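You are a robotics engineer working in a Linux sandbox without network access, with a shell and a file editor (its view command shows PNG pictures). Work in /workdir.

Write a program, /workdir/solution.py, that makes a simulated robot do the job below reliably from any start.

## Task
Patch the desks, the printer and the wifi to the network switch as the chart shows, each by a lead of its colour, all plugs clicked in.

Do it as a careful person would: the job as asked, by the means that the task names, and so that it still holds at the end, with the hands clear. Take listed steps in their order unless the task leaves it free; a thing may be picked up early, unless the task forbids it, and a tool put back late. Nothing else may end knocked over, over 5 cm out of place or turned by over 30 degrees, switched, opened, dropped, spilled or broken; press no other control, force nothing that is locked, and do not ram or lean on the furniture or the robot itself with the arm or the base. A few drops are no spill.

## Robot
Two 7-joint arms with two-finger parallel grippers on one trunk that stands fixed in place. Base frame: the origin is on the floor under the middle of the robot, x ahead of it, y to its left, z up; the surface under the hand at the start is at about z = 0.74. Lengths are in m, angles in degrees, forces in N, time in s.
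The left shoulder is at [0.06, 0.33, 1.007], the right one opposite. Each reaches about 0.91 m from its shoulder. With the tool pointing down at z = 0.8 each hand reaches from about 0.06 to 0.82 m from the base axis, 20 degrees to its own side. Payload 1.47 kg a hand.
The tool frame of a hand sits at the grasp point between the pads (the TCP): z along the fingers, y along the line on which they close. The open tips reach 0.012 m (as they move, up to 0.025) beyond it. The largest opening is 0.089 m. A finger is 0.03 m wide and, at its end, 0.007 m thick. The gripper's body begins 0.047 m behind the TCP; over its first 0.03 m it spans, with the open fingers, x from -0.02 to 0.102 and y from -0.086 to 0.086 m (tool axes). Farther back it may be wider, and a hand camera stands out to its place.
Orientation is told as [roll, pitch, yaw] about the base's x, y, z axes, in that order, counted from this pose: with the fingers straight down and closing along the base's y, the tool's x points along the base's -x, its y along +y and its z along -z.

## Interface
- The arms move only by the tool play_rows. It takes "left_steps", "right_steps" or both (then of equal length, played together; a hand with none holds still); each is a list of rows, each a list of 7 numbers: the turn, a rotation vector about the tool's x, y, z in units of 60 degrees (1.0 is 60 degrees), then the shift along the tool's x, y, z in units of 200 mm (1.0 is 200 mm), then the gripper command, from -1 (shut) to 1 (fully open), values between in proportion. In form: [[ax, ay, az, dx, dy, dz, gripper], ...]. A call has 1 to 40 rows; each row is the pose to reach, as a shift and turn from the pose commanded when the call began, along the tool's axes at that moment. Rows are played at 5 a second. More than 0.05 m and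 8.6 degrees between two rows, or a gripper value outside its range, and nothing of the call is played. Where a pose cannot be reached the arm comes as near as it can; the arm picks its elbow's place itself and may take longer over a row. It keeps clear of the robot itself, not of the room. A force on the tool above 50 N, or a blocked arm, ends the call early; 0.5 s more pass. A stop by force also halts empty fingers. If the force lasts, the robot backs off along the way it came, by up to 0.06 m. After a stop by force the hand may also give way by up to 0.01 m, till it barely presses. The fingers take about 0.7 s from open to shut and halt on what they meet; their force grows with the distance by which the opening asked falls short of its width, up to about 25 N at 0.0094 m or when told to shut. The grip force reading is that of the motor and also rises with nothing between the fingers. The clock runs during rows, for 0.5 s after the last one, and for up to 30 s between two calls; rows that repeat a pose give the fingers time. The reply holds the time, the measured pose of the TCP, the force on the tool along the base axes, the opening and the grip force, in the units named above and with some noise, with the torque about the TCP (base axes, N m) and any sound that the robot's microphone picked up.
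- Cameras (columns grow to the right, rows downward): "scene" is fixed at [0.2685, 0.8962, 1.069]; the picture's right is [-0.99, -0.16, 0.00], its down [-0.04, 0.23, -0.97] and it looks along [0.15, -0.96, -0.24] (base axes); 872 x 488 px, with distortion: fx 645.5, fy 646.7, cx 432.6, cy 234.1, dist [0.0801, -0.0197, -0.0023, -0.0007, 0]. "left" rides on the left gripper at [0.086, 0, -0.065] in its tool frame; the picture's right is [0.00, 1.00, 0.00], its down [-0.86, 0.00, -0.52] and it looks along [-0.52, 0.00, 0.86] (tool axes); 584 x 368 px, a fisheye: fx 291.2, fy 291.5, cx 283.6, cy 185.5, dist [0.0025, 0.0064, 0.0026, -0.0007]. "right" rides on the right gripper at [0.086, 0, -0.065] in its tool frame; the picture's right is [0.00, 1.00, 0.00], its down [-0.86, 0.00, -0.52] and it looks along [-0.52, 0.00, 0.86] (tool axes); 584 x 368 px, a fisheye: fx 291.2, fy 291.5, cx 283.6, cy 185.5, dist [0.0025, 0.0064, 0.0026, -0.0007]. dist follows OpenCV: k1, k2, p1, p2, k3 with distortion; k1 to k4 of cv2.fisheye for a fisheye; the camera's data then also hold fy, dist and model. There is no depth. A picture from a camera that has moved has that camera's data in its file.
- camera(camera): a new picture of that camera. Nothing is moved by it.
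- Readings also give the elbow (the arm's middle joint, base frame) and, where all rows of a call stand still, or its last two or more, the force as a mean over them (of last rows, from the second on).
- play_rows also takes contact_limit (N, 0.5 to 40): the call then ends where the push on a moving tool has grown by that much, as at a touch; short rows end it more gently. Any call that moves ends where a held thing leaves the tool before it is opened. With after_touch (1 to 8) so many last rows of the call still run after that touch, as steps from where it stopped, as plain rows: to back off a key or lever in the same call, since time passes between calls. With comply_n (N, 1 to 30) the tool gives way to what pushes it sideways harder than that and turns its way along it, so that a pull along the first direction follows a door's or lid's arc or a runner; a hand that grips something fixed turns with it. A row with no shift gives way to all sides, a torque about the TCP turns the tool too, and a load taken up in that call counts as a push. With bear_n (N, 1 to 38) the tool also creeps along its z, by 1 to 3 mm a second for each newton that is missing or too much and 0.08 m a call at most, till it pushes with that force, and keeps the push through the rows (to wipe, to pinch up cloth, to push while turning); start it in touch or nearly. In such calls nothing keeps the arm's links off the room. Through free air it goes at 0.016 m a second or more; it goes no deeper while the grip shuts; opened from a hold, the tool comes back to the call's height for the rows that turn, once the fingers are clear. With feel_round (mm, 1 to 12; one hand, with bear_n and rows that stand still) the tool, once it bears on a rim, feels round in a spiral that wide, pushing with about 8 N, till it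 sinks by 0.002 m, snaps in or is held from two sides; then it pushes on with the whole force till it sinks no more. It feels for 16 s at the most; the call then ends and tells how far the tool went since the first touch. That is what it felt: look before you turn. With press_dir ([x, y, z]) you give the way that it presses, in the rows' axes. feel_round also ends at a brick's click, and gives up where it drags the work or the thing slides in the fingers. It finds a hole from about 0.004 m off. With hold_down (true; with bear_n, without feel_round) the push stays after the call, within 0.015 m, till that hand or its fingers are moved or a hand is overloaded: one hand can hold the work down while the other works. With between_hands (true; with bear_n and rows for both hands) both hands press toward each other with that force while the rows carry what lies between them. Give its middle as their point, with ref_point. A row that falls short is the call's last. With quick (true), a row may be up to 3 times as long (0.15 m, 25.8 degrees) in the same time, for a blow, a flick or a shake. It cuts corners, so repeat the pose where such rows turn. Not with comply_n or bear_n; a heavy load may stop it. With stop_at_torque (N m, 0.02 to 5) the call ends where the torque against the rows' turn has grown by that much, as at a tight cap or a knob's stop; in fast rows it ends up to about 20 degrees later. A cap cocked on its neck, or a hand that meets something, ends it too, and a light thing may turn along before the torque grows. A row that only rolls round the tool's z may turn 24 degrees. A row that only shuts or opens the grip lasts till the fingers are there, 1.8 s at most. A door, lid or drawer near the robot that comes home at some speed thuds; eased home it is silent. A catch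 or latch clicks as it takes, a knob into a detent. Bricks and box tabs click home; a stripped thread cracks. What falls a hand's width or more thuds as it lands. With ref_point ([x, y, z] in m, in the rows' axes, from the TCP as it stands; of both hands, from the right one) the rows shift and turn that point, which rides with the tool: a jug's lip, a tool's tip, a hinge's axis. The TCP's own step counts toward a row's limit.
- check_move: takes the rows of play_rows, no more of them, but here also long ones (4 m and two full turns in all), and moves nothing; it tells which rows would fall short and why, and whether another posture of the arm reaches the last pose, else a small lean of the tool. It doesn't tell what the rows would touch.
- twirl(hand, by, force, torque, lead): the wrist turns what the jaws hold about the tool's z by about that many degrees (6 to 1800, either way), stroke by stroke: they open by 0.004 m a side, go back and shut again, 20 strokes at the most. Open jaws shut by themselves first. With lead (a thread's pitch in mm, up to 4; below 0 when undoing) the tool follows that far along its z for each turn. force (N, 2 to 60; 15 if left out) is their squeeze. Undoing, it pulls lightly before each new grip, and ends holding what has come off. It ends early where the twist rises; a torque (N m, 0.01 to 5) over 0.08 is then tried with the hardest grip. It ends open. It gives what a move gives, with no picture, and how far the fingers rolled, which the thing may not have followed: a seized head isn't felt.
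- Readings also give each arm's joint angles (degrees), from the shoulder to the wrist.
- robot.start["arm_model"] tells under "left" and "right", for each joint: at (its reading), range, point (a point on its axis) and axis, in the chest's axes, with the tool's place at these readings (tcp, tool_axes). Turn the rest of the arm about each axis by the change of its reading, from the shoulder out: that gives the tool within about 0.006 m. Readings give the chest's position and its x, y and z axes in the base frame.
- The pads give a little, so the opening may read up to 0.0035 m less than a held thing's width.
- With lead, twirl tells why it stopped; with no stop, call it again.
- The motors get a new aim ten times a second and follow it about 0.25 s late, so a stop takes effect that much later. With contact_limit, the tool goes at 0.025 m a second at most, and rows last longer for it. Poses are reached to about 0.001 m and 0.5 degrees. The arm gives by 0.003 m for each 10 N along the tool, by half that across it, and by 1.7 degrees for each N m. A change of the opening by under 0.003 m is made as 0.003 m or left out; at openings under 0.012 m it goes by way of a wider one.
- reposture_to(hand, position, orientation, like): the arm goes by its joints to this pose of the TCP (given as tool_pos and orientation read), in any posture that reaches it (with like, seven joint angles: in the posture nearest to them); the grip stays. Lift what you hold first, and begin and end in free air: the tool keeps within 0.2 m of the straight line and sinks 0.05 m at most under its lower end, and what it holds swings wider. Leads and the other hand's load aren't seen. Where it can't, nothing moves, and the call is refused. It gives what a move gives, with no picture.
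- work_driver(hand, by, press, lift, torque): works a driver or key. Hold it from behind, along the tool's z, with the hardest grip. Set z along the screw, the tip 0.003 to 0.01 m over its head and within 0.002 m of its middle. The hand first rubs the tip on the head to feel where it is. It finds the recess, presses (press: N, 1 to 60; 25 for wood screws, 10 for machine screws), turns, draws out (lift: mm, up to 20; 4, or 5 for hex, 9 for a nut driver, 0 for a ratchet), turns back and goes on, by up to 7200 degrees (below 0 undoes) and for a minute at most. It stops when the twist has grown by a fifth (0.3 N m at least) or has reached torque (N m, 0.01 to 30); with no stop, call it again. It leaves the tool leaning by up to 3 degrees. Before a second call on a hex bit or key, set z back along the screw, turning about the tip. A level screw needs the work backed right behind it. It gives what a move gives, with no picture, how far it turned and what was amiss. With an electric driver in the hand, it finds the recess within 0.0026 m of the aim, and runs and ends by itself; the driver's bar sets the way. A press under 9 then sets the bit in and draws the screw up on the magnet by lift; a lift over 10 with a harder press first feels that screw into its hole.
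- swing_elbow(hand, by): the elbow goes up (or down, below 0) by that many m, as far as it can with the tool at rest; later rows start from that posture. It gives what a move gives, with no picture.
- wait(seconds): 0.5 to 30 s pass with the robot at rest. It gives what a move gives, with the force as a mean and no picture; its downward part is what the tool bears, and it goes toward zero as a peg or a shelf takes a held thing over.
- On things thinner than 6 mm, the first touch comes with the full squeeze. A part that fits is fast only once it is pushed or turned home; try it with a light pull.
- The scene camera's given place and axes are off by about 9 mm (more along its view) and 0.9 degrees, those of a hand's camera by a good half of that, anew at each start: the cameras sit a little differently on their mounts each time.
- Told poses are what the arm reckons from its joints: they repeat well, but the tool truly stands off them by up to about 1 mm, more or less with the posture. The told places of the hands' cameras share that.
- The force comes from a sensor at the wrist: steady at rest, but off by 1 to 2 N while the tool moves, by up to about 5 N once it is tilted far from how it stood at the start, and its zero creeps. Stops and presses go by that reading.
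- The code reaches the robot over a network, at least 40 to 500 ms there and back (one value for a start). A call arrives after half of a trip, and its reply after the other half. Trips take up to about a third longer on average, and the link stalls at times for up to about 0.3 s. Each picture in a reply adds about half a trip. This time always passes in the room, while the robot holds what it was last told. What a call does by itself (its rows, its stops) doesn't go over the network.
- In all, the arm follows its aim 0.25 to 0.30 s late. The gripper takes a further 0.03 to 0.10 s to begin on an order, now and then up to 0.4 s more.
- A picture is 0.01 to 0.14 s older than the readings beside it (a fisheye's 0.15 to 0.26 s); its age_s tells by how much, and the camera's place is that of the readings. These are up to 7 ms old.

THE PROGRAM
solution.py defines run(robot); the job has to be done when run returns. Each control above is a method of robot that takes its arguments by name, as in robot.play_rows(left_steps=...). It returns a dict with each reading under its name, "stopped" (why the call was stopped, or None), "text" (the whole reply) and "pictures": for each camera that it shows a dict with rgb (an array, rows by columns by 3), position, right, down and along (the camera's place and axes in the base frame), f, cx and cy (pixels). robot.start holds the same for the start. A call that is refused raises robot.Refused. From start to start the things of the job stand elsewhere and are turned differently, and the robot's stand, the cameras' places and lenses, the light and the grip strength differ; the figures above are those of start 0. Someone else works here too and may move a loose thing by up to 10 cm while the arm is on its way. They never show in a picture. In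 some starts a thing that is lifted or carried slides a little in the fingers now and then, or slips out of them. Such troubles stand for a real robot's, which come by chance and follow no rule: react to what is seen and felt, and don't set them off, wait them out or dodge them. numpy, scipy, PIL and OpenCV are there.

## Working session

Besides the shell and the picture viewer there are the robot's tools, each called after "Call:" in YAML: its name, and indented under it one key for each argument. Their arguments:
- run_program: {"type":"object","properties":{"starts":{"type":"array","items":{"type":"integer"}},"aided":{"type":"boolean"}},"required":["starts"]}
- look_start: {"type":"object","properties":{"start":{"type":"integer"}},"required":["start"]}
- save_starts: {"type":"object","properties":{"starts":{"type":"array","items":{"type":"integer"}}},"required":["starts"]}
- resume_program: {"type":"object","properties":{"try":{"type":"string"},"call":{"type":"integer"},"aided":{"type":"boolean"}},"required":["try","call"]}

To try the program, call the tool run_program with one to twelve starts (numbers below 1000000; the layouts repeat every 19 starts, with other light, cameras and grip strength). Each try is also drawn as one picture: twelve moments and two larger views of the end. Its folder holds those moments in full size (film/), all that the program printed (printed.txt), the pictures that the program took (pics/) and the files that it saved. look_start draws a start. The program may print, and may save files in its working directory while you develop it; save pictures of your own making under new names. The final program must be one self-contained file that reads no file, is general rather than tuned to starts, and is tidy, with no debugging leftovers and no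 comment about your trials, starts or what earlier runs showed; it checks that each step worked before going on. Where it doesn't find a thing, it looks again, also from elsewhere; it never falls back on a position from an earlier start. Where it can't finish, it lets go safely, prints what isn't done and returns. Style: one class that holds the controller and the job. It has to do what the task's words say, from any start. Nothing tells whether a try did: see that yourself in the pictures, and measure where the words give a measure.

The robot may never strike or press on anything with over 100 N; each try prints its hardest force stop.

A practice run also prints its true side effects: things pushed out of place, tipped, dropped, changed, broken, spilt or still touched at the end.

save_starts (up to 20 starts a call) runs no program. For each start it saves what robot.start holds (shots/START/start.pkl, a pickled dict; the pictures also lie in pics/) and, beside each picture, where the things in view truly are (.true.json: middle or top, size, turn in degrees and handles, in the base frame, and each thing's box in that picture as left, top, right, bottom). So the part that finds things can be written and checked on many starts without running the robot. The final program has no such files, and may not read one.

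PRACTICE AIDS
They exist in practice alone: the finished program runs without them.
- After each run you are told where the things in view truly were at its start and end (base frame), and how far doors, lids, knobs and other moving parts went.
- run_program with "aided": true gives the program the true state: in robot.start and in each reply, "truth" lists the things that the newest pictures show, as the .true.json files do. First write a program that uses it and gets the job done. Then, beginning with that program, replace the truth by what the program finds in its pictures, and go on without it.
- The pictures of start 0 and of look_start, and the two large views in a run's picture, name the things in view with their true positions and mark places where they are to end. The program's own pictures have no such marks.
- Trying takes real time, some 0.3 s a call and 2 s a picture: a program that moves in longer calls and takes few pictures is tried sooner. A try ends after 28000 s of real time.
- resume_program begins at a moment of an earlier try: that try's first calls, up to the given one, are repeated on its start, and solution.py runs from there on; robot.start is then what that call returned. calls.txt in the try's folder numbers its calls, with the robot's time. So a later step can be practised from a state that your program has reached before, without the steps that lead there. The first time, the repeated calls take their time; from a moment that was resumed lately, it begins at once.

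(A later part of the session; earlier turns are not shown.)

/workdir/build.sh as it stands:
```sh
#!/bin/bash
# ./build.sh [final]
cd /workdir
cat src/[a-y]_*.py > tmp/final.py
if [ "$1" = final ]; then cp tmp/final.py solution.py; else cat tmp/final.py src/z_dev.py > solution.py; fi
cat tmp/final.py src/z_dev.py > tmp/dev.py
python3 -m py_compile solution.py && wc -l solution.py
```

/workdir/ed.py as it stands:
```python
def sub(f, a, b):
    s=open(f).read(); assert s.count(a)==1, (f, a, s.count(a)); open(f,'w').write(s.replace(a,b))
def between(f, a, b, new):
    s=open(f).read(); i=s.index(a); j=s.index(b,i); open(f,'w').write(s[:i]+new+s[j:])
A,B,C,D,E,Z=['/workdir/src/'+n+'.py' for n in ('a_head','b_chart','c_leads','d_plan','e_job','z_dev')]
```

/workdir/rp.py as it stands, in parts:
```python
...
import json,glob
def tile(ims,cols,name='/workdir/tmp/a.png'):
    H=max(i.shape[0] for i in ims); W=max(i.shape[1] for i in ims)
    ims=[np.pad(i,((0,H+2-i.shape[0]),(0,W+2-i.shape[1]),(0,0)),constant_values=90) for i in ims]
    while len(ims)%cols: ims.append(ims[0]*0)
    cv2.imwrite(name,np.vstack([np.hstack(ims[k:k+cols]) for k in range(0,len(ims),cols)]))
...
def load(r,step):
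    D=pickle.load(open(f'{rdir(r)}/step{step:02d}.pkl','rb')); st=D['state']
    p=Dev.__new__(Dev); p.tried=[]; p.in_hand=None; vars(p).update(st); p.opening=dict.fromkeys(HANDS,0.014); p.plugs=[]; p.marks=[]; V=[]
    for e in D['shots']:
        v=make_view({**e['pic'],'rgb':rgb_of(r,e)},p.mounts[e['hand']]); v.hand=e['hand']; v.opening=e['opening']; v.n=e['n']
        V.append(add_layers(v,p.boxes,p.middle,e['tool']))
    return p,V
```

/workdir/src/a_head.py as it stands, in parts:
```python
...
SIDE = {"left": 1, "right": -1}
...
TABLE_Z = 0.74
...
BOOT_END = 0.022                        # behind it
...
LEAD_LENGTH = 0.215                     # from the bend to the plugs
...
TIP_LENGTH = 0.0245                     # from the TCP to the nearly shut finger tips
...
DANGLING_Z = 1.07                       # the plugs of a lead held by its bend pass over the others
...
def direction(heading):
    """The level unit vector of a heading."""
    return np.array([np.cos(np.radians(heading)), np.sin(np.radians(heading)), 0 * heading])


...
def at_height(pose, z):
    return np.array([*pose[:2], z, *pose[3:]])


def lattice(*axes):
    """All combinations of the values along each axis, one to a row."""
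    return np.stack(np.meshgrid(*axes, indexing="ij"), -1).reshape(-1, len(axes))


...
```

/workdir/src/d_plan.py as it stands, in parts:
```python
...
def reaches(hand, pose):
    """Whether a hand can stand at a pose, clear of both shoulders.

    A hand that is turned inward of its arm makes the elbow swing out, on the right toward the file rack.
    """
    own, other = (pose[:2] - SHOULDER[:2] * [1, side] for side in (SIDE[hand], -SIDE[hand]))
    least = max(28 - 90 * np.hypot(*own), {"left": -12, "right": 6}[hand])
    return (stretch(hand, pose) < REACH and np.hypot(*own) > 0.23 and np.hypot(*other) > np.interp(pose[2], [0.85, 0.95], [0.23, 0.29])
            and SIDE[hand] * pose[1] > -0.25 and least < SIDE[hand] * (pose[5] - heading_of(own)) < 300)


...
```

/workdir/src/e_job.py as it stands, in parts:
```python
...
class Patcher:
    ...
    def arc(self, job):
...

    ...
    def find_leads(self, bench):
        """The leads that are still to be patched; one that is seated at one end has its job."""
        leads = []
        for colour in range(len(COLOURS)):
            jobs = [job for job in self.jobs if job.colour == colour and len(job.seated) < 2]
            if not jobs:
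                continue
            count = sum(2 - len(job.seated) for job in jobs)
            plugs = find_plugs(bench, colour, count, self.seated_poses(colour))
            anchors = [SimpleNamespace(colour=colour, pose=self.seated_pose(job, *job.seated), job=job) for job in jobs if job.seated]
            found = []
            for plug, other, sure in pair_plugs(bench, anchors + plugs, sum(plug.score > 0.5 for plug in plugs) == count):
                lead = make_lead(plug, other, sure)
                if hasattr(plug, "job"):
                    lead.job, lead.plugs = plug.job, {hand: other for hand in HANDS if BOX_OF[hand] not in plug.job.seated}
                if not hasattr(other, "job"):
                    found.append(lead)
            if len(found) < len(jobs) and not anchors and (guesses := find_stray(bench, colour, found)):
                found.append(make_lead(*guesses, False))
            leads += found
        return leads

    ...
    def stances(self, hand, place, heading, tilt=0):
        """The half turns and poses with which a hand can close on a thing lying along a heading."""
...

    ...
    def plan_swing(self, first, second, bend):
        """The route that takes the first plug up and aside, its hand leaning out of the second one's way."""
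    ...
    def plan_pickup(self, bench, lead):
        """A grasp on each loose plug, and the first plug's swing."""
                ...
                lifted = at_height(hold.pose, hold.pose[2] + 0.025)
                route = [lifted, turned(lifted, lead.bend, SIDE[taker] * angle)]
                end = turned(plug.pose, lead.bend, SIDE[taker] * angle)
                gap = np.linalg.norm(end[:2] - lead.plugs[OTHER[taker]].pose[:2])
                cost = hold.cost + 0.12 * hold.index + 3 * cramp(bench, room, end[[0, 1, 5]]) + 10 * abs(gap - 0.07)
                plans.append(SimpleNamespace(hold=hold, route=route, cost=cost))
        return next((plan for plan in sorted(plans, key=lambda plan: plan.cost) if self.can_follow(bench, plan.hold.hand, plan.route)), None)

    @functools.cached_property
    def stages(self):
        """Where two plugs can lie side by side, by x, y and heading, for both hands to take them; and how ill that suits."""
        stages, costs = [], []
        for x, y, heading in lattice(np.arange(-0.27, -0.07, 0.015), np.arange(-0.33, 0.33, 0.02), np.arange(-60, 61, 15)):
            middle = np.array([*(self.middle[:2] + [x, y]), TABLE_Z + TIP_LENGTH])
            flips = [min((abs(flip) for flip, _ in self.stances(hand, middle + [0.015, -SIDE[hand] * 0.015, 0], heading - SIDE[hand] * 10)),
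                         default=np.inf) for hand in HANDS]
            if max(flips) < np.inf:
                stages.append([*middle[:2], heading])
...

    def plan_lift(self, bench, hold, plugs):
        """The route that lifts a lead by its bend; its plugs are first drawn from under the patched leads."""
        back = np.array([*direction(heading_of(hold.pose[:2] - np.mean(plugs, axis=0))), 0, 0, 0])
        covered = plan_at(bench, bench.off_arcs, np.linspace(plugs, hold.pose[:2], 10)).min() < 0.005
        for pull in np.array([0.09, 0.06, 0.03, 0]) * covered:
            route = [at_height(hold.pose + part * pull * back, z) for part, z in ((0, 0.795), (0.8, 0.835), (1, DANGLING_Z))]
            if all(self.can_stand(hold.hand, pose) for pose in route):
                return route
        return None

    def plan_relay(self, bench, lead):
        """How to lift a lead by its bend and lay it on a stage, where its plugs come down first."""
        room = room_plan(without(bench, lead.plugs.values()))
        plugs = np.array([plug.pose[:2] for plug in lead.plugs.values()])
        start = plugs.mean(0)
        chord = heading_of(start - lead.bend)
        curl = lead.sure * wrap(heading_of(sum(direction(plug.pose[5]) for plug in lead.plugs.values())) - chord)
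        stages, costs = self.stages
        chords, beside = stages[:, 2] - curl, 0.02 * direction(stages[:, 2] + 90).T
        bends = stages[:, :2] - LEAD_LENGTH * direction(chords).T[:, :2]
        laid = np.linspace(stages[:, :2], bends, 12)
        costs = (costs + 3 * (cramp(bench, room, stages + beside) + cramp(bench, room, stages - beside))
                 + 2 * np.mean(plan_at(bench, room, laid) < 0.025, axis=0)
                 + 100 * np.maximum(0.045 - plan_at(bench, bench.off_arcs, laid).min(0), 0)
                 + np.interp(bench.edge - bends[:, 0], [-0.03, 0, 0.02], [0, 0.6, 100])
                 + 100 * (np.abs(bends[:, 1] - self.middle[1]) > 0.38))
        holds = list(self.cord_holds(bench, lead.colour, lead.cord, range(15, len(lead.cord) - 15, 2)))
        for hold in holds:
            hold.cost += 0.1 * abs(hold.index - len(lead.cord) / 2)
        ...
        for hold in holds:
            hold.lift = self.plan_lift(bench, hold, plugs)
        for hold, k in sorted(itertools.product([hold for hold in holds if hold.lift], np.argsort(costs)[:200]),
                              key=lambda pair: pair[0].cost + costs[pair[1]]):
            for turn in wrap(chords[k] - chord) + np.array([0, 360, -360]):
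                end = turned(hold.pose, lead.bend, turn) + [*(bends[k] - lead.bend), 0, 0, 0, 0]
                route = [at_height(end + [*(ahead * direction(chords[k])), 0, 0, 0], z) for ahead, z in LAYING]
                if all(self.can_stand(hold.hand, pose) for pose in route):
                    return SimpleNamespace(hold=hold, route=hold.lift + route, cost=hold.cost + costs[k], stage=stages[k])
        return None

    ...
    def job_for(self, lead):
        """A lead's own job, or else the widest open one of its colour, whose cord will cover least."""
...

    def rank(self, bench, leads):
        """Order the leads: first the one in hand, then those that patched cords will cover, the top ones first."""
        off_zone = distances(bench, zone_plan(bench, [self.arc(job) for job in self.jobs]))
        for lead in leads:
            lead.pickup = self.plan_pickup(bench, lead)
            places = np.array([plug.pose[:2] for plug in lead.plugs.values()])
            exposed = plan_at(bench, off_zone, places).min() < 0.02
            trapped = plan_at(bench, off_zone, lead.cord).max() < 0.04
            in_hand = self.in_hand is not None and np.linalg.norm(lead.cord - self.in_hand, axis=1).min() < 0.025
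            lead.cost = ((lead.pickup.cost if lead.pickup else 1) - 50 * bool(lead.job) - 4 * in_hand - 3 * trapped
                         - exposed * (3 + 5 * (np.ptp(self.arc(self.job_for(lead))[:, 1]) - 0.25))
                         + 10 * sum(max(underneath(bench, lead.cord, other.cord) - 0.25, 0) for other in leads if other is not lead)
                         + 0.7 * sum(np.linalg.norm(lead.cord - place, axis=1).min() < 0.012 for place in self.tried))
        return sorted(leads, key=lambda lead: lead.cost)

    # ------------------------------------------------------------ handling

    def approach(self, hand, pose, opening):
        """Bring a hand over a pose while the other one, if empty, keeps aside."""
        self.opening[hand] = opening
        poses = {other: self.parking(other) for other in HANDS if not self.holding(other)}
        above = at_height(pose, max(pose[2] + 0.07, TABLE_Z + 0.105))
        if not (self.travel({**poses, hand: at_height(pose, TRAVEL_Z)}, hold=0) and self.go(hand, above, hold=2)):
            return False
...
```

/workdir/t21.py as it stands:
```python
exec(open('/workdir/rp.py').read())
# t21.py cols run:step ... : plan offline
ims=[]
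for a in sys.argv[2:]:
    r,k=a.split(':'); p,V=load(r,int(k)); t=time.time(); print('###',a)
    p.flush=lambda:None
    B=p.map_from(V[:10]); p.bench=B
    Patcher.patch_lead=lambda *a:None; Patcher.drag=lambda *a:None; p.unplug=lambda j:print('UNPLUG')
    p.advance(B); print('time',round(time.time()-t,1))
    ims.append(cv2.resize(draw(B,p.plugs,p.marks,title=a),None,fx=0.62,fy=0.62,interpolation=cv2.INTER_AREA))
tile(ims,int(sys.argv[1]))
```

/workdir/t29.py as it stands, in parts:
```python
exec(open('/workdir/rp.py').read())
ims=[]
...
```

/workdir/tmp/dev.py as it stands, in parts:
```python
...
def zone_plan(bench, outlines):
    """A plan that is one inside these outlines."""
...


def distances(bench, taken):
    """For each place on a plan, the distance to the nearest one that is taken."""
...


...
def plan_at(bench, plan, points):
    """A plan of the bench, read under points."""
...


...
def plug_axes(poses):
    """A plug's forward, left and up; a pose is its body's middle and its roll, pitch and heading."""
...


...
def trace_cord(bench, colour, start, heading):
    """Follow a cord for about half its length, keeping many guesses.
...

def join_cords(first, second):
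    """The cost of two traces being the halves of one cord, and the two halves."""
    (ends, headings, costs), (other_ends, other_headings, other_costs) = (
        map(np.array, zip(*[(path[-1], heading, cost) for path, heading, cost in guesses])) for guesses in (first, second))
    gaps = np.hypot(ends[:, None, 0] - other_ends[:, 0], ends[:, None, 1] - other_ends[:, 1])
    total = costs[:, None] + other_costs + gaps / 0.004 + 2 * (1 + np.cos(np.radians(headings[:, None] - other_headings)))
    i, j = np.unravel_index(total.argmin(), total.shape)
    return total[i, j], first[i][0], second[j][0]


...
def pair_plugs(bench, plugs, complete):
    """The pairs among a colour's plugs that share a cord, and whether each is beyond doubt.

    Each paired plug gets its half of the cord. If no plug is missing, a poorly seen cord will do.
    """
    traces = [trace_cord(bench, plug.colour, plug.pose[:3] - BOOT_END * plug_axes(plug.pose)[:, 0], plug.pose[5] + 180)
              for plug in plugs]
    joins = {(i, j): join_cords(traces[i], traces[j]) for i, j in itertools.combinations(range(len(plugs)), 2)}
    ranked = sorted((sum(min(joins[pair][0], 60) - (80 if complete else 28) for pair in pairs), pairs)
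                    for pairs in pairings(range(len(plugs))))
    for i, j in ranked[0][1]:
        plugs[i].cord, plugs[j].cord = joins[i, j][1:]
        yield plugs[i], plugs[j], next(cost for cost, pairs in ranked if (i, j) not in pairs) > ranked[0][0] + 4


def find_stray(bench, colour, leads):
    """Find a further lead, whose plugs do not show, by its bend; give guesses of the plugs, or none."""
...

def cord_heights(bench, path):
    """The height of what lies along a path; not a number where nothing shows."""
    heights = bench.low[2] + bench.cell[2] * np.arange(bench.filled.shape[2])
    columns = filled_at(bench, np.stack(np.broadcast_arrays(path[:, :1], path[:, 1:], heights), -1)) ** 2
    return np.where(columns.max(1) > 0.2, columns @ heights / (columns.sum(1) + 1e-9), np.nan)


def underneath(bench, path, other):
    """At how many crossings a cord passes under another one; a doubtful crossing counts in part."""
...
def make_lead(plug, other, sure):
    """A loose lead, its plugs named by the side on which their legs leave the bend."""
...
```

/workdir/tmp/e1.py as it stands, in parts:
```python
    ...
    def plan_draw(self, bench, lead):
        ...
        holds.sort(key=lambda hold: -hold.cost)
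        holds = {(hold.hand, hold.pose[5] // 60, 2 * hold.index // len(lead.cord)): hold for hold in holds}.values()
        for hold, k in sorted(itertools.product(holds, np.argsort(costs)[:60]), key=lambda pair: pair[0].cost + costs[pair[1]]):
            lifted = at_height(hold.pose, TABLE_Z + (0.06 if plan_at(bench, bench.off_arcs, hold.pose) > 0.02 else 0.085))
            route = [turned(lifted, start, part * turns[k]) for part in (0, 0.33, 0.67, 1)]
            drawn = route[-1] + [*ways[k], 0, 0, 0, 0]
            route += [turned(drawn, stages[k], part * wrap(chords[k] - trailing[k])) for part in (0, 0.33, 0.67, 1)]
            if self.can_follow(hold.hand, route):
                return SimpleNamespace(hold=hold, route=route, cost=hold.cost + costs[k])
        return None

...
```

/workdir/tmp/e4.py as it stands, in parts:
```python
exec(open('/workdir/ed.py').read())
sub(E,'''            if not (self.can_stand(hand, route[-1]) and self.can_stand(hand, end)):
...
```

```bash
cd /workdir && cat > tmp/e.py <<'E'
exec(open('/workdir/ed.py').read())
sub(D,'''np.hypot(*own) > 0.23 and np.hypot(*other) > np.interp(pose[2], [0.85, 0.95], [0.23, 0.29])
            and SIDE[hand] * pose[1] > -0.25 and least''','''np.hypot(*own) > 0.23 and np.hypot(*other) > 0.275 and SIDE[hand] * pose[1] > -0.25
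            and least''')
between(E,'    @functools.cached_property\n    def stages','    def plan_lift','''    def stage_cost(self, stage):
        """How ill two plugs that lie side by side at an x, y and heading suit both hands."""
        middle, grasps = np.array([*stage[:2], TABLE_Z + TIP_LENGTH]), []
        for hand, side in SIDE.items():
            stance = next(self.stances(hand, middle + [0.01, -side * 0.01, 0], stage[2] - side * 10), None)
            if not stance:
                return np.inf
            pose = np.array([*(middle + 0.03 * direction(stage[2] + side * 90)), 0, 0, stage[2] + stance[0]])
            grasps.append(SimpleNamespace(hand=hand, flip=stance[0], pose=pose))
        swings = sum(bool(self.plan_swing(*order, middle - LEAD_LENGTH * direction(stage[2]))) for order in (grasps, grasps[::-1]))
        return [np.inf, 0.3, 0][swings] + sum(0.4 * bool(grasp.flip) for grasp in grasps) + (stage[2] / 60) ** 2 / 2

    @functools.cached_property
    def stages(self):
        """The places and headings from which both hands can take up a lead, and their costs."""
        stages = [*self.middle[:2], 0] + lattice(np.arange(-0.28, -0.07, 0.02), np.arange(-0.33, 0.33, 0.02), np.arange(-60, 61, 15))
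        costs = np.array([self.stage_cost(stage) for stage in stages])
        return stages[costs < np.inf], costs[costs < np.inf]

''')
sub(E,"chords, beside = stages[:, 2] - curl, 0.02 *","chords, beside = stages[:, 2] - curl, 0.028 *")
sub(E,"laid = np.linspace(stages[:, :2], bends, 12)","laid = np.linspace(1.1 * stages[:, :2] - 0.1 * bends, bends, 12)")
sub(E,'''            if len(found) < len(jobs) and not anchors and (guesses := find_stray(bench, colour, found)):
                found.append(make_lead(*guesses, False))''','''            if len(found) < len(jobs) and not anchors and (guesses := find_stray(bench, colour, found) or find_half(bench, plugs)):
                found.append(make_lead(*guesses, False))''')
sub(C,'''def cord_heights(''','''def find_half(bench, plugs):
    """Let a plug that shows well but has no partner stand for both ends of its lead; or give none."""
    for plug in plugs:
        if plug.score > 0.55 and not hasattr(plug, "cord"):
            plug.cord = min(trace_from(bench, plug), key=lambda guess: guess[2])[0]
            return [plug, plug]
    return []


def cord_heights(''')
sub(C,'''    traces = [trace_cord(bench, plug.colour, plug.pose[:3] - BOOT_END * plug_axes(plug.pose)[:, 0], plug.pose[5] + 180)
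              for plug in plugs]
''','''    traces = [trace_from(bench, plug) for plug in plugs]
''')
sub(C,'''def join_cords(''','''def trace_from(bench, plug):
    return trace_cord(bench, plug.colour, plug.pose[:3] - BOOT_END * plug_axes(plug.pose)[:, 0], plug.pose[5] + 180)


def join_cords(''')
between(E,'    def rank(self','    # ------------------------------------------------------------ handling','''    def rank(self, bench, leads):
        """Order the leads from the top down; first the one in hand, then those that patched cords will cover."""
        off_zone = distances(bench, zone_plan(bench, [self.arc(job) for job in self.jobs]))
        beneath = np.array([[0 if other is lead else max(underneath(bench, lead.cord, other.cord) - 0.25, 0) for other in leads]
                            for lead in leads])
        urgencies = np.zeros(len(leads))
        for k, lead in enumerate(leads):
            exposed = min(plan_at(bench, off_zone, plug.pose) for plug in lead.plugs.values()) < 0.02
            trapped = plan_at(bench, off_zone, lead.cord).max() < 0.04
            urgencies[k] = 3 * trapped + exposed * (3 + 5 * (np.ptp(self.arc(self.job_for(lead))[:, 1]) - 0.25))
        for k, lead in enumerate(leads):
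            lead.pickup = self.plan_pickup(bench, lead)
            in_hand = self.in_hand is not None and np.linalg.norm(lead.cord - self.in_hand, axis=1).min() < 0.025
            lead.cost = ((lead.pickup.cost if lead.pickup else 1) - 50 * bool(lead.job) - 4 * in_hand + 10 * beneath[k].sum()
                         - urgencies[beneath[:, k] > 0.3].max(initial=urgencies[k])
                         + 0.7 * sum(np.linalg.norm(lead.cord - place, axis=1).min() < 0.012 for place in self.tried))
        return sorted(leads, key=lambda lead: lead.cost)

''')
sub(E,", cost=hold.cost + costs[k], stage=stages[k])",", cost=hold.cost + costs[k])")
E
python3 tmp/e.py && ./build.sh && cat > t25.py <<'E'
exec(open('/workdir/rp.py').read())
import matplotlib; matplotlib.use('Agg'); import matplotlib.pyplot as plt
f,ax=plt.subplots(2,2,figsize=(15,8))
for a,r in zip(ax.ravel(),('022_0','022_8','022_5','022_17')):
    p,V=load(r,0); t=time.process_time(); S,c=p.stages; print(r,len(S),time.process_time()-t)
    a.quiver(-S[:,1],S[:,0],-np.sin(np.radians(S[:,2])),np.cos(np.radians(S[:,2])),c,scale=60,width=0.002,clim=(0,1.3),cmap='jet')
    for j in p.jobs: o=p.arc(j); a.plot(-o[:,1],o[:,0],'k',lw=0.6)
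    a.axhline(p.middle[0]-0.35); a.set_aspect('equal'); a.set_title(r)
plt.tight_layout(); plt.savefig('/workdir/tmp/a.png',dpi=90)
E
python3 t25.py
```

```text
1633 solution.pyTraceback (most recent call last):
  File "/workdir/t25.py", line 2, in <module>
    import matplotlib; matplotlib.use('Agg'); import matplotlib.pyplot as plt
    ^^^^^^^^^^^^^^^^^
ModuleNotFoundError: No module named 'matplotlib'
```

View /workdir/tmp/a.png

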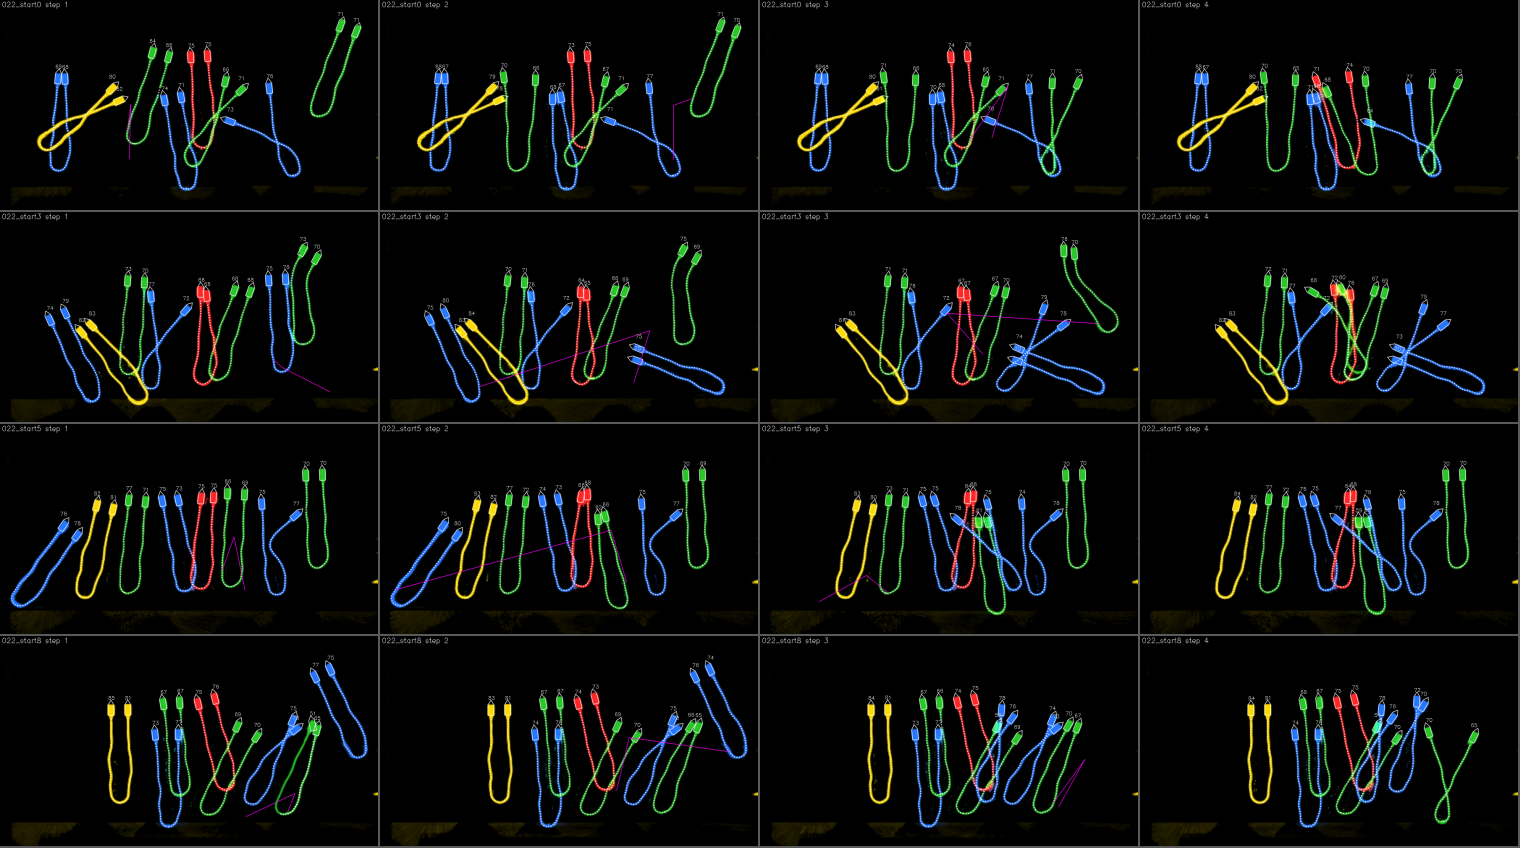

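```bash
cd /workdir && cat > t25.py <<'E'
exec(open('/workdir/rp.py').read())
ims=[]
for r in ('022_0','022_8','022_5','022_17'):
    p,V=load(r,0); t=time.process_time(); S,c=p.stages; print(r,len(S),time.process_time()-t)
    im=np.full((400,760,3),255,np.uint8); px=lambda q: tuple(int(v) for v in (380-(q[1]-p.middle[1])*1000, 20-(q[0]-p.middle[0])*1000))
    for s,k in zip(S,c):
        b=s[:2]-LEAD_LENGTH*direction(s[2])[:2]
        if b[0]<p.middle[0]-0.36: continue
        cv2.line(im,px(s),px(s[:2]-0.011*direction(s[2])[:2]),(int(255*(1-min(k,1))),0,int(255*min(k,1))),1)
    for j in p.jobs: cv2.polylines(im,[np.int32([px(q) for q in p.arc(j)])],False,(0,150,0),1)
    cv2.line(im,(0,370),(760,370),(0,0,0)); cv2.putText(im,r,(4,16),0,0.5,(0,0,0)); ims.append(im)
tile(ims,2)
E
python3 t25.py
```

```text
Traceback (most recent call last):
  File "/workdir/t25.py", line 4, in <module>
    p,V=load(r,0); t=time.process_time(); S,c=p.stages; print(r,len(S),time.process_time()-t)
                                              ^^^^^^^^
  File "<string>", line 1186, in stages
  File "<string>", line 1179, in stage_cost
  File "<string>", line 1179, in <genexpr>
  File "<string>", line 1103, in plan_swing
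ValueError: operands could not be broadcast together with shapes (3,) (2,) 
```

View /workdir/tmp/a.png

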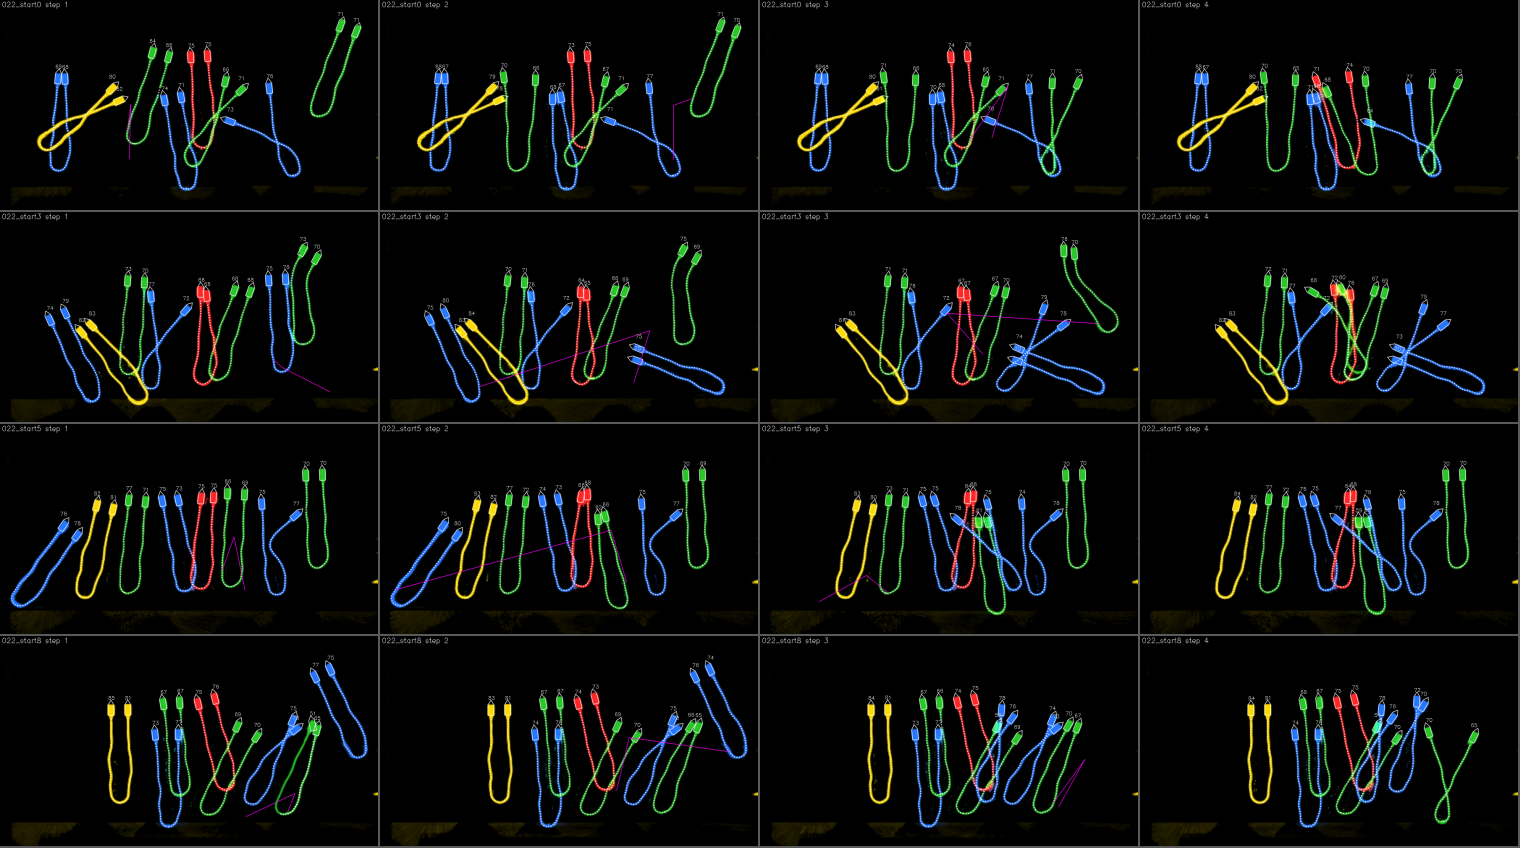

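```bash
cd /workdir && python3 - <<'E'
exec(open('/workdir/ed.py').read())
sub(E,'''        swings = sum(bool(self.plan_swing(*order, middle - LEAD_LENGTH * direction(stage[2]))) for order in (grasps, grasps[::-1]))
''','''        bend = stage[:2] - LEAD_LENGTH * direction(stage[2])[:2]
        swings = sum(bool(self.plan_swing(*order, bend)) for order in (grasps, grasps[::-1]))
''')
E
./build.sh && rm tmp/a.png && python3 t25.py
```

```text
1634 solution.py
022_0 2021 7.305355668000001
022_8 1985 7.150294200000001
022_5 1903 7.331603126000001
022_17 1596 6.273243573000002
```

View /workdir/tmp/a.png

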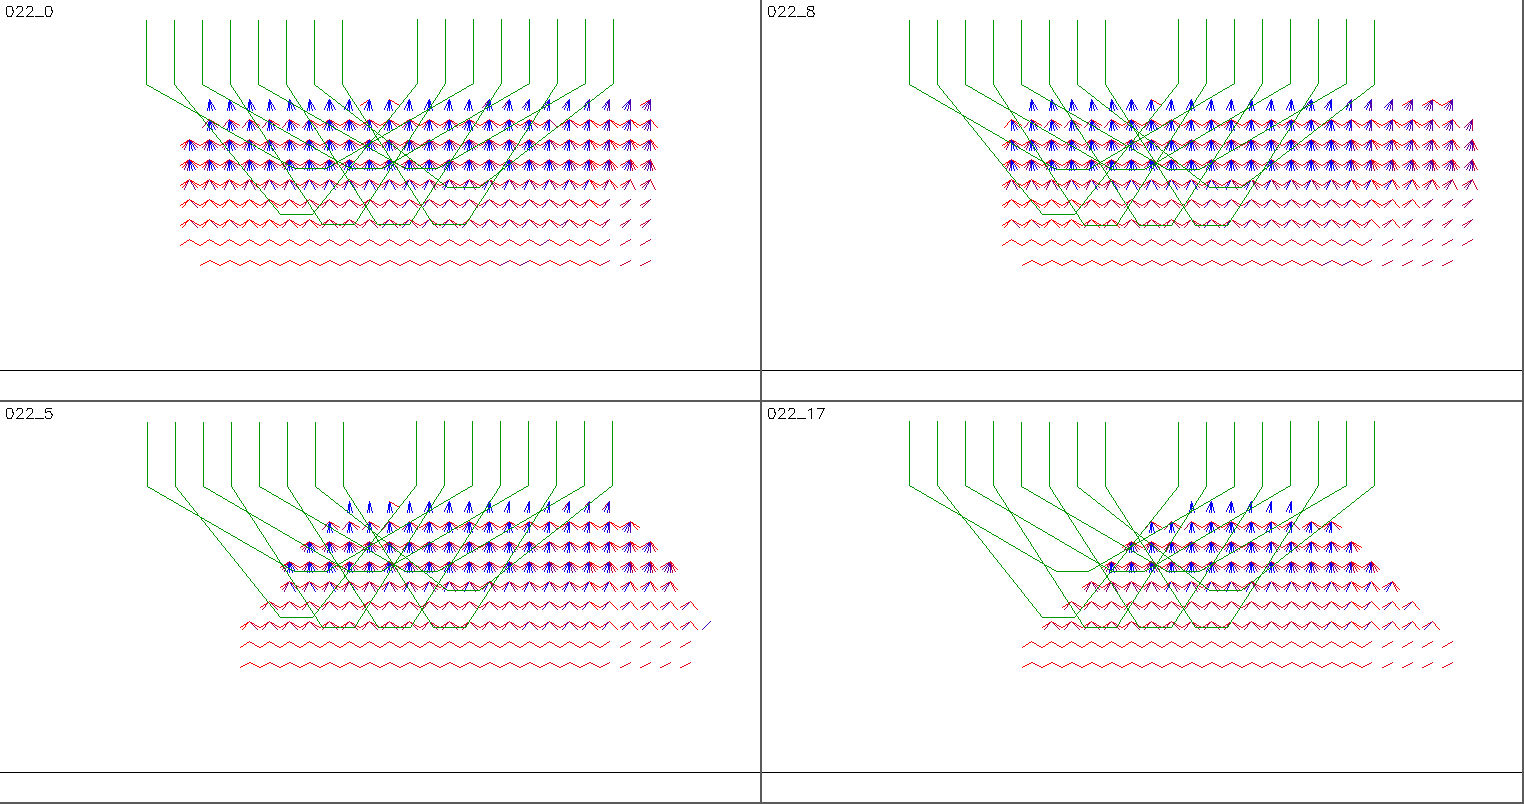

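```bash
cd /workdir && python3 - <<'E'
exec(open('/workdir/ed.py').read())
sub(E,"np.arange(-60, 61, 15))","np.arange(-75, 76, 15))")
E
./build.sh; python3 sm.py 020_24 020_36 020_30 020_20| cut -c1-60 | tr '\n' ';' | cut -c1-3500
```

```text
1634 solution.py
##### 020_24;0 s0 PATCHB0 L(0.57,-0.08,z7,h2) w14.3 fp(0.57,-0.12,h-4) R(;1 s2 drawG rk45(0.40,0.02)>(0.34,-0.05,-163)c0.9 w4.3;2 s2 PATCHG4 L(0.52,-0.00,z6,h18) w14.3 fp(0.52,-0.04,h12) R;3 s4 drawR lk41(0.38,0.05)>(0.34,-0.19,203)c1.5 w4.3;4 s4 PATCHR7 L(0.50,-0.09,z7,h36) w14.3 fp(0.46,-0.06,h48) R;5 s6 drawG lk45(0.38,0.26)>(0.31,0.10,225)c2.9 w4.3;6 s6 shiftG lk9(0.38,0.17)>(0.37,0.19,39)c1.8 w4.3;7 s6 PATCHG3 R(0.43,0.24,z7,h35) w14.3 fp(0.43,0.18,h18) L(0;8 s8 drawY lk43(0.36,0.33)>(0.32,0.08,222)c1.7 w4.3;9 s8 PATCHY6 R(0.46,0.21,z8,h42) w14.3 fp(0.43,0.24,h50) L(0;10 s10 drawB lk41(0.32,0.05)>(0.31,-0.20,233)c2.4 w4.3;11 s10 shiftB lk3(0.40,-0.08)>(0.45,-0.14,28)c0.6 w4.1;12 s10 PATCHB2 L(0.44,-0.07,z8,h50) w11.9 NOpick LAY_ASIDE;13 s10 PATCHB2 L(0.49,-0.12,z6,h33) w14.3 fp(0.42,-0.09,h30);14 s10 PATCHB2 L(0.42,0.14,z7,h39) w14.3 fp(0.40,-0.07,h-41);15 s12 drawG rk45(0.44,-0.18)>(0.36,-0.06,-206)c1.0 w4.1;16 s12 PATCHG5 L(0.53,-0.14,z6,h-24) w14.3 fp(0.51,-0.17,h-2;17 s14 drawB lk47(0.37,0.50)>(0.34,0.10,234)c2.5 w1.1;18 s14 drawB lk43(0.35,0.51)>(0.31,0.08,245)c2.7 w4.3;19 s14 shiftB lk5(0.39,0.19)>(0.42,0.17,64)c0.7 w4.3;20 s14 PATCHB1 R(0.44,0.22,z7,h64) w14.3 fp(0.38,0.25,h73) L;21 s16 END steps=21 seated=16 t=2023.8 real=4091 cpu=118;##### 020_36;0 s0 SHORT SHORT PATCHB2 L(0.58,-0.09,z6,h1) w14.3 fp(0.58,-;1 s2 SHORT drawG lk45(0.44,0.21)>(0.41,0.36,126)c3.0 w4.6;2 s2 SHORT PATCHG4 LF(0.51,0.21,z6,h-42) w14.3 fp(0.49,0.19,;3 s4 SHORT drawY lk25(0.52,0.31)>(0.41,0.06,75)c3.3 w4.6;4 s4 SHORT shiftY lk3(0.41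,0.21)>(0.36,0.21,67)c0.9 w4.6;5 s4 miss:b SHORT SHORT SHORT SHORT drawB lk57(0.62,0.23)>(0;6 s4 SHORT SHORT SHORT SHORT SHORT PATCHY6 R(0.45,0.21,z7,h4;7 s6 miss:g SHORT SHORT drawB lk47(0.38,0.12)>(0.38,0.32,114;8 s6 miss:g SHORT shiftB rk3(0.46,0.22)>(0.42,0.21,-63)c0.5 ;9 s6 miss:g SHORT SHORT PATCHB0 LF(0.50,0.20,z6,h-59) w14.3 ;10 s8 miss:g SHORT drawG lk31(0.52,0.19)>(0.42,-0.24,219)c3.;11 s8 miss:g SHORT PATCHG5 L(0.43,-0.03,z7,h75) w14.3 fp(0.5;12 s10 miss:g SHORT SHORT drawG rk39(0.48,-0.05)>(0.41,-0.26;13 s10 miss:r SHORT PATCHG3 L(0.52,-0.10,z6,h44) w14.3 fp(0.;14 s12 SHORT drawR lk29(0.46,0.01)>(0.39,-0.23,44)c3.4 w4.6;15 s12 SHORT SHORT PATCHR7 L(0.48,-0.06,z7,h49) w14.3 fp(0.4;16 s14 SHORT drawB lk53(0.40,0.44)>(0.42,0.09,256)c2.9 w4.6;17 s14 SHORT shiftB lk3(0.43,0.18)>(0.39,0.20,74)c0.4 w4.6;18 s14 SHORT SHORT PATCHB1 RF(0.47,0.21,z6,h66) w14.3 fp(0.4;19 s16 SHORT END steps=19 seated=16 t=1692.8 real=3890 cpu=1;##### 020_30;0 s0 PATCHG4 R(0.43,0.16,z6,h-15) w14.8 fp(0.44,0.20,h-12) L;1 s2 PATCHB2 R(0.39,0.08,z7,h-26) w14.4 fp(0.41,0.11,h-20) L;2 s4 drawG lk45(0.25,-0.06)>(0.23,0.04,147)c1.7 w4.3;3 s4 PATCHG5 L(0.38,-0.06,z7,h-28) w14.4 fp(0.36,-0.09,h-36);4 s6 PATCHY6 LF(0.38,0.27,z8,h-35) w0.0 NOpick LAY_ASIDE;5 s6 PATCHY6 LF(0.38,0.27,z9,h-35) w0.0 NOpick LAY_ASIDE;6 s6 drawR lk27(0.33,-0.01)>(0.25,-0.08,53)c2.7 w4.3;7 s6 PATCHR7 R(0.34,0.08,z6,h49) w14.4 fp(0.31,0.09,h55) L(0;8 s8 drawB lk43(0.41,0.49)>(0.24,0.06,235)c2.0 w4.3;9 s8 shiftB lk3(0.35,0.16)>(0.37,0.13,50)c0.4 w4.3;10 s8 PATCHB0 R(0.40,0.16,z6,h50) w14.4 fp(0.35,0.20,h58) L(;11 s10 drawB rk29(0.35,-0.26)>(0.17,0.13,-95)c3.6 w4.3;12 s10 PATCHB1 LF(0.30,-0.00,z6,h-63) w14.4 fp(0.23,-0.05,h-;13 s12 PATCHG3 L(0.41,-0.18,z6,h-42) w14.4 fp(0.38,-0.20,h-5;14 s14 NOadvance;15 s14 NOadvance;16 s14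 NOadvance;17 s14 NOadvance;18 s14 NOadvance;19 s14 NOadvance;20 s14 END steps=20 seated=14 t=1573.8 real=3247 cpu=114;##### 020_20;0 s0 PATCHG4 L(0.55,0.05
```

```bash
cd /workdir && python3 t21.py 3 020_24:10 020_24:15 020_24:17 020_36:14 020_36:16 020_30:14 2>&1 | grep -v "^  lead" | cut -c1-520
```

```text
### 020_24:10
  DRAG relay blue {hold={hand=left pose=[0.3358 0.0484 0.8056 0.0 0.0 169.7] opening=0.0140 index=43 cost=0.8264} route=([0.3358 0.0484 0.7950 0.0 0.0 169.7], [0.2678 0.0721 0.8350 0.0 0.0 169.7], [0.2509 0.0780 1.0700 0.0 0.0 169.7], [0.4643 -0.1208 1.0700 0.0 0.0 130.1], [0.4617 -0.1165 1.0300 0.0 0.0 130.1], [0.4107 -0.0305 0.9550 0.0 0.0 130.1], [0.3877 0.0082 0.9000 0.0 0.0 130.1], [0.3698 0.0383 0.8350 0.0 0.0 130.1], [0.3596 0.0555 0.7750 0.0 0.0 130.1]) cost=1.8931}
  < advance True
time 13.9
### 020_24:15
  DRAG relay green {hold={hand=right pose=[0.4397 -0.1834 0.7635 0.0 0.0 -173.5] opening=0.0140 index=45 cost=0.7890} route=([0.4397 -0.1834 0.7950 0.0 0.0 -173.5], [0.4397 -0.1834 0.8350 0.0 0.0 -173.5], [0.4397 -0.1834 1.0700 0.0 0.0 -173.5], [0.5623 -0.1602 1.0700 0.0 0.0 -205.5], [0.5579 -0.1578 1.0300 0.0 0.0 -205.5], [0.4702 -0.1096 0.9550 0.0 0.0 -205.5], [0.4308 -0.0880 0.9000 0.0 0.0 -205.5], [0.4001 -0.0711 0.8350 0.0 0.0 -205.5], [0.3826 -0.0615 0.7750 0.0 0.0 -205.5]) cost=0.9755}
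  < advance True
time 13.6
### 020_24:17
  DRAG relay blue {hold={hand=left pose=[0.3499 0.5105 0.7647 0.0 0.0 152.1] opening=0.0140 index=43 cost=0.4721} route=([0.3499 0.5105 0.7950 0.0 0.0 152.1], [0.3499 0.5105 0.8350 0.0 0.0 152.1], [0.3499 0.5105 1.0700 0.0 0.0 152.1], [0.4860 -0.1153 1.0700 0.0 0.0 142.6], [0.4827 -0.1115 1.0300 0.0 0.0 142.6], [0.4164 -0.0367 0.9550 0.0 0.0 142.6], [0.3866 -0.0030 0.9000 0.0 0.0 142.6], [0.3634 0.0232 0.8350 0.0 0.0 142.6], [0.3501 0.0382 0.7750 0.0 0.0 142.6]) cost=0.8034}
  < advance True
time 12.3
### 020_36:14
  DRAG relay red {hold={hand=right pose=[0.4630 0.0090 0.7635 0.0 0.0 13.4] opening=0.0140 index=29 cost=0.9265} route=([0.4630 0.0090 0.7950 0.0 0.0 13.4], [0.4079 -0.0374 0.8350 0.0 0.0 13.4], [0.3941 -0.0489 1.0700 0.0 0.0 13.4], [0.5287 -0.1553 1.0700 0.0 0.0 -65.4], [0.5252 -0.1517 1.0300 0.0 0.0 -65.4], [0.4559 -0.0796 0.9550 0.0 0.0 -65.4], [0.4247 -0.0472 0.9000 0.0 0.0 -65.4], [0.4005 -0.0219 0.8350 0.0 0.0 -65.4], [0.3866 -0.0075 0.7750 0.0 0.0 -65.4]) cost=1.2078}
  < advance True
time 12.3
### 020_36:16
  DRAG relay blue {hold={hand=left pose=[0.3771 0.5082 0.7637 0.0 0.0 151.8] opening=0.0140 index=27 cost=1.3544} route=([0.3771 0.5082 0.7950 0.0 0.0 151.8], [0.3771 0.5082 0.8350 0.0 0.0 151.8], [0.3771 0.5082 1.0700 0.0 0.0 151.8], [0.5106 -0.0804 1.0700 0.0 0.0 124.8], [0.5081 -0.0760 1.0300 0.0 0.0 124.8], [0.4585 0.0108 0.9550 0.0 0.0 124.8], [0.4361 0.0498 0.9000 0.0 0.0 124.8], [0.4188 0.0802 0.8350 0.0 0.0 124.8], [0.4088 0.0976 0.7750 0.0 0.0 124.8]) cost=2.3896}
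  < advance True
time 11.2
### 020_30:14
  DRAG relay yellow {hold={hand=left pose=[0.2898 0.3416 0.7653 0.0 0.0 137.2] opening=0.0140 index=57 cost=2.0082} route=([0.2898 0.3416 0.7950 0.0 0.0 137.2], [0.2898 0.3416 0.8350 0.0 0.0 137.2], [0.2898 0.3416 1.0700 0.0 0.0 137.2], [0.4627 -0.0743 1.0700 0.0 0.0 216.9], [0.4591 -0.0778 1.0300 0.0 0.0 216.9], [0.3876 -0.1477 0.9550 0.0 0.0 216.9], [0.3554 -0.1792 0.9000 0.0 0.0 216.9], [0.3304 -0.2036 0.8350 0.0 0.0 216.9], [0.3161 -0.2176 0.7750 0.0 0.0 216.9]) cost=2.9958}
  < advance True
time 11.7
```

View /workdir/tmp/a.png

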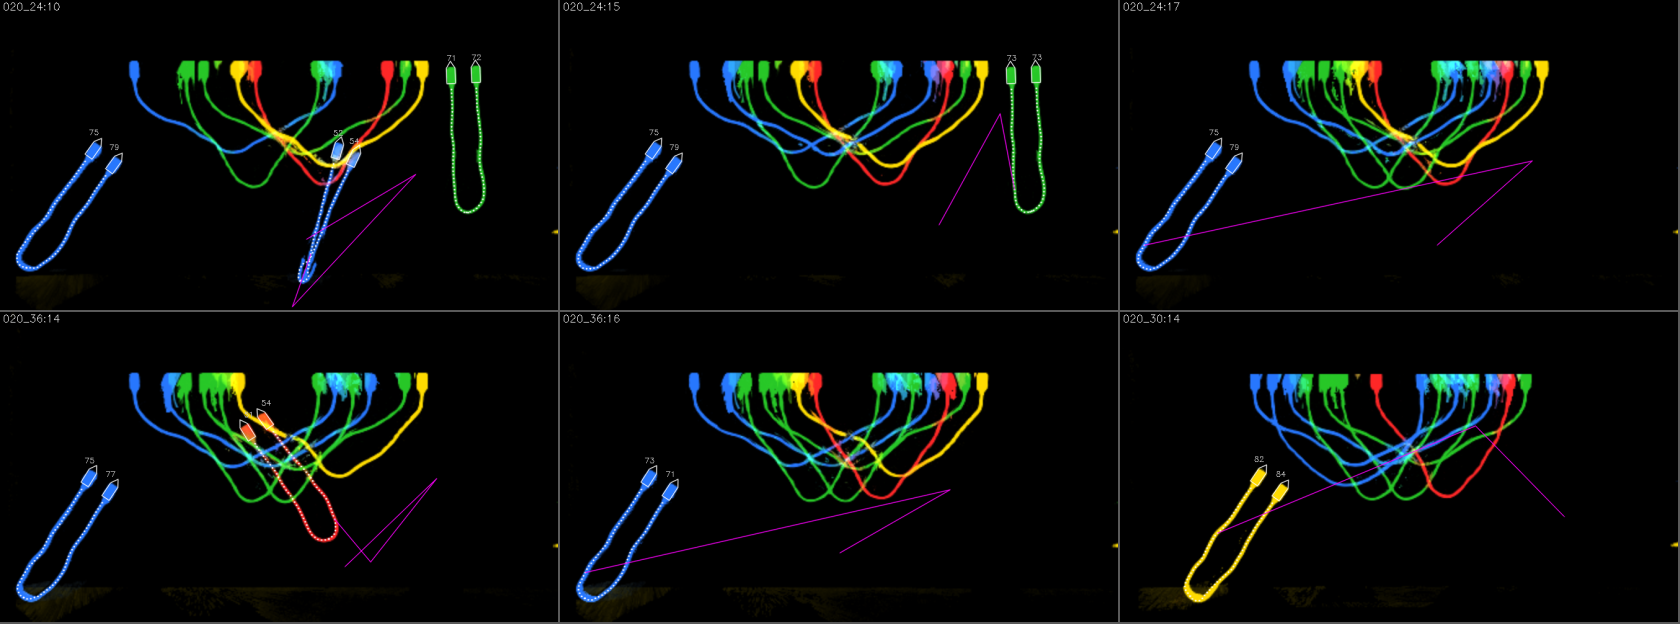

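```bash
cd /workdir && python3 - <<'E'
exec(open('/workdir/ed.py').read())
sub(E,"route = [at_height(hold.pose + part * pull * back, z) for part, z in ((0, 0.795), (0.8, 0.835), (1, DANGLING_Z))]",
"route = [at_height(hold.pose + part * pull * back, z)\n                     for part, z in ((0, hold.pose[2] + 0.03), (0.8, 0.835), (1, DANGLING_Z))]")
E
./build.sh; mkdir -p old/src_023 && cp src/* old/src_023/
```

```text
1635 solution.py
```

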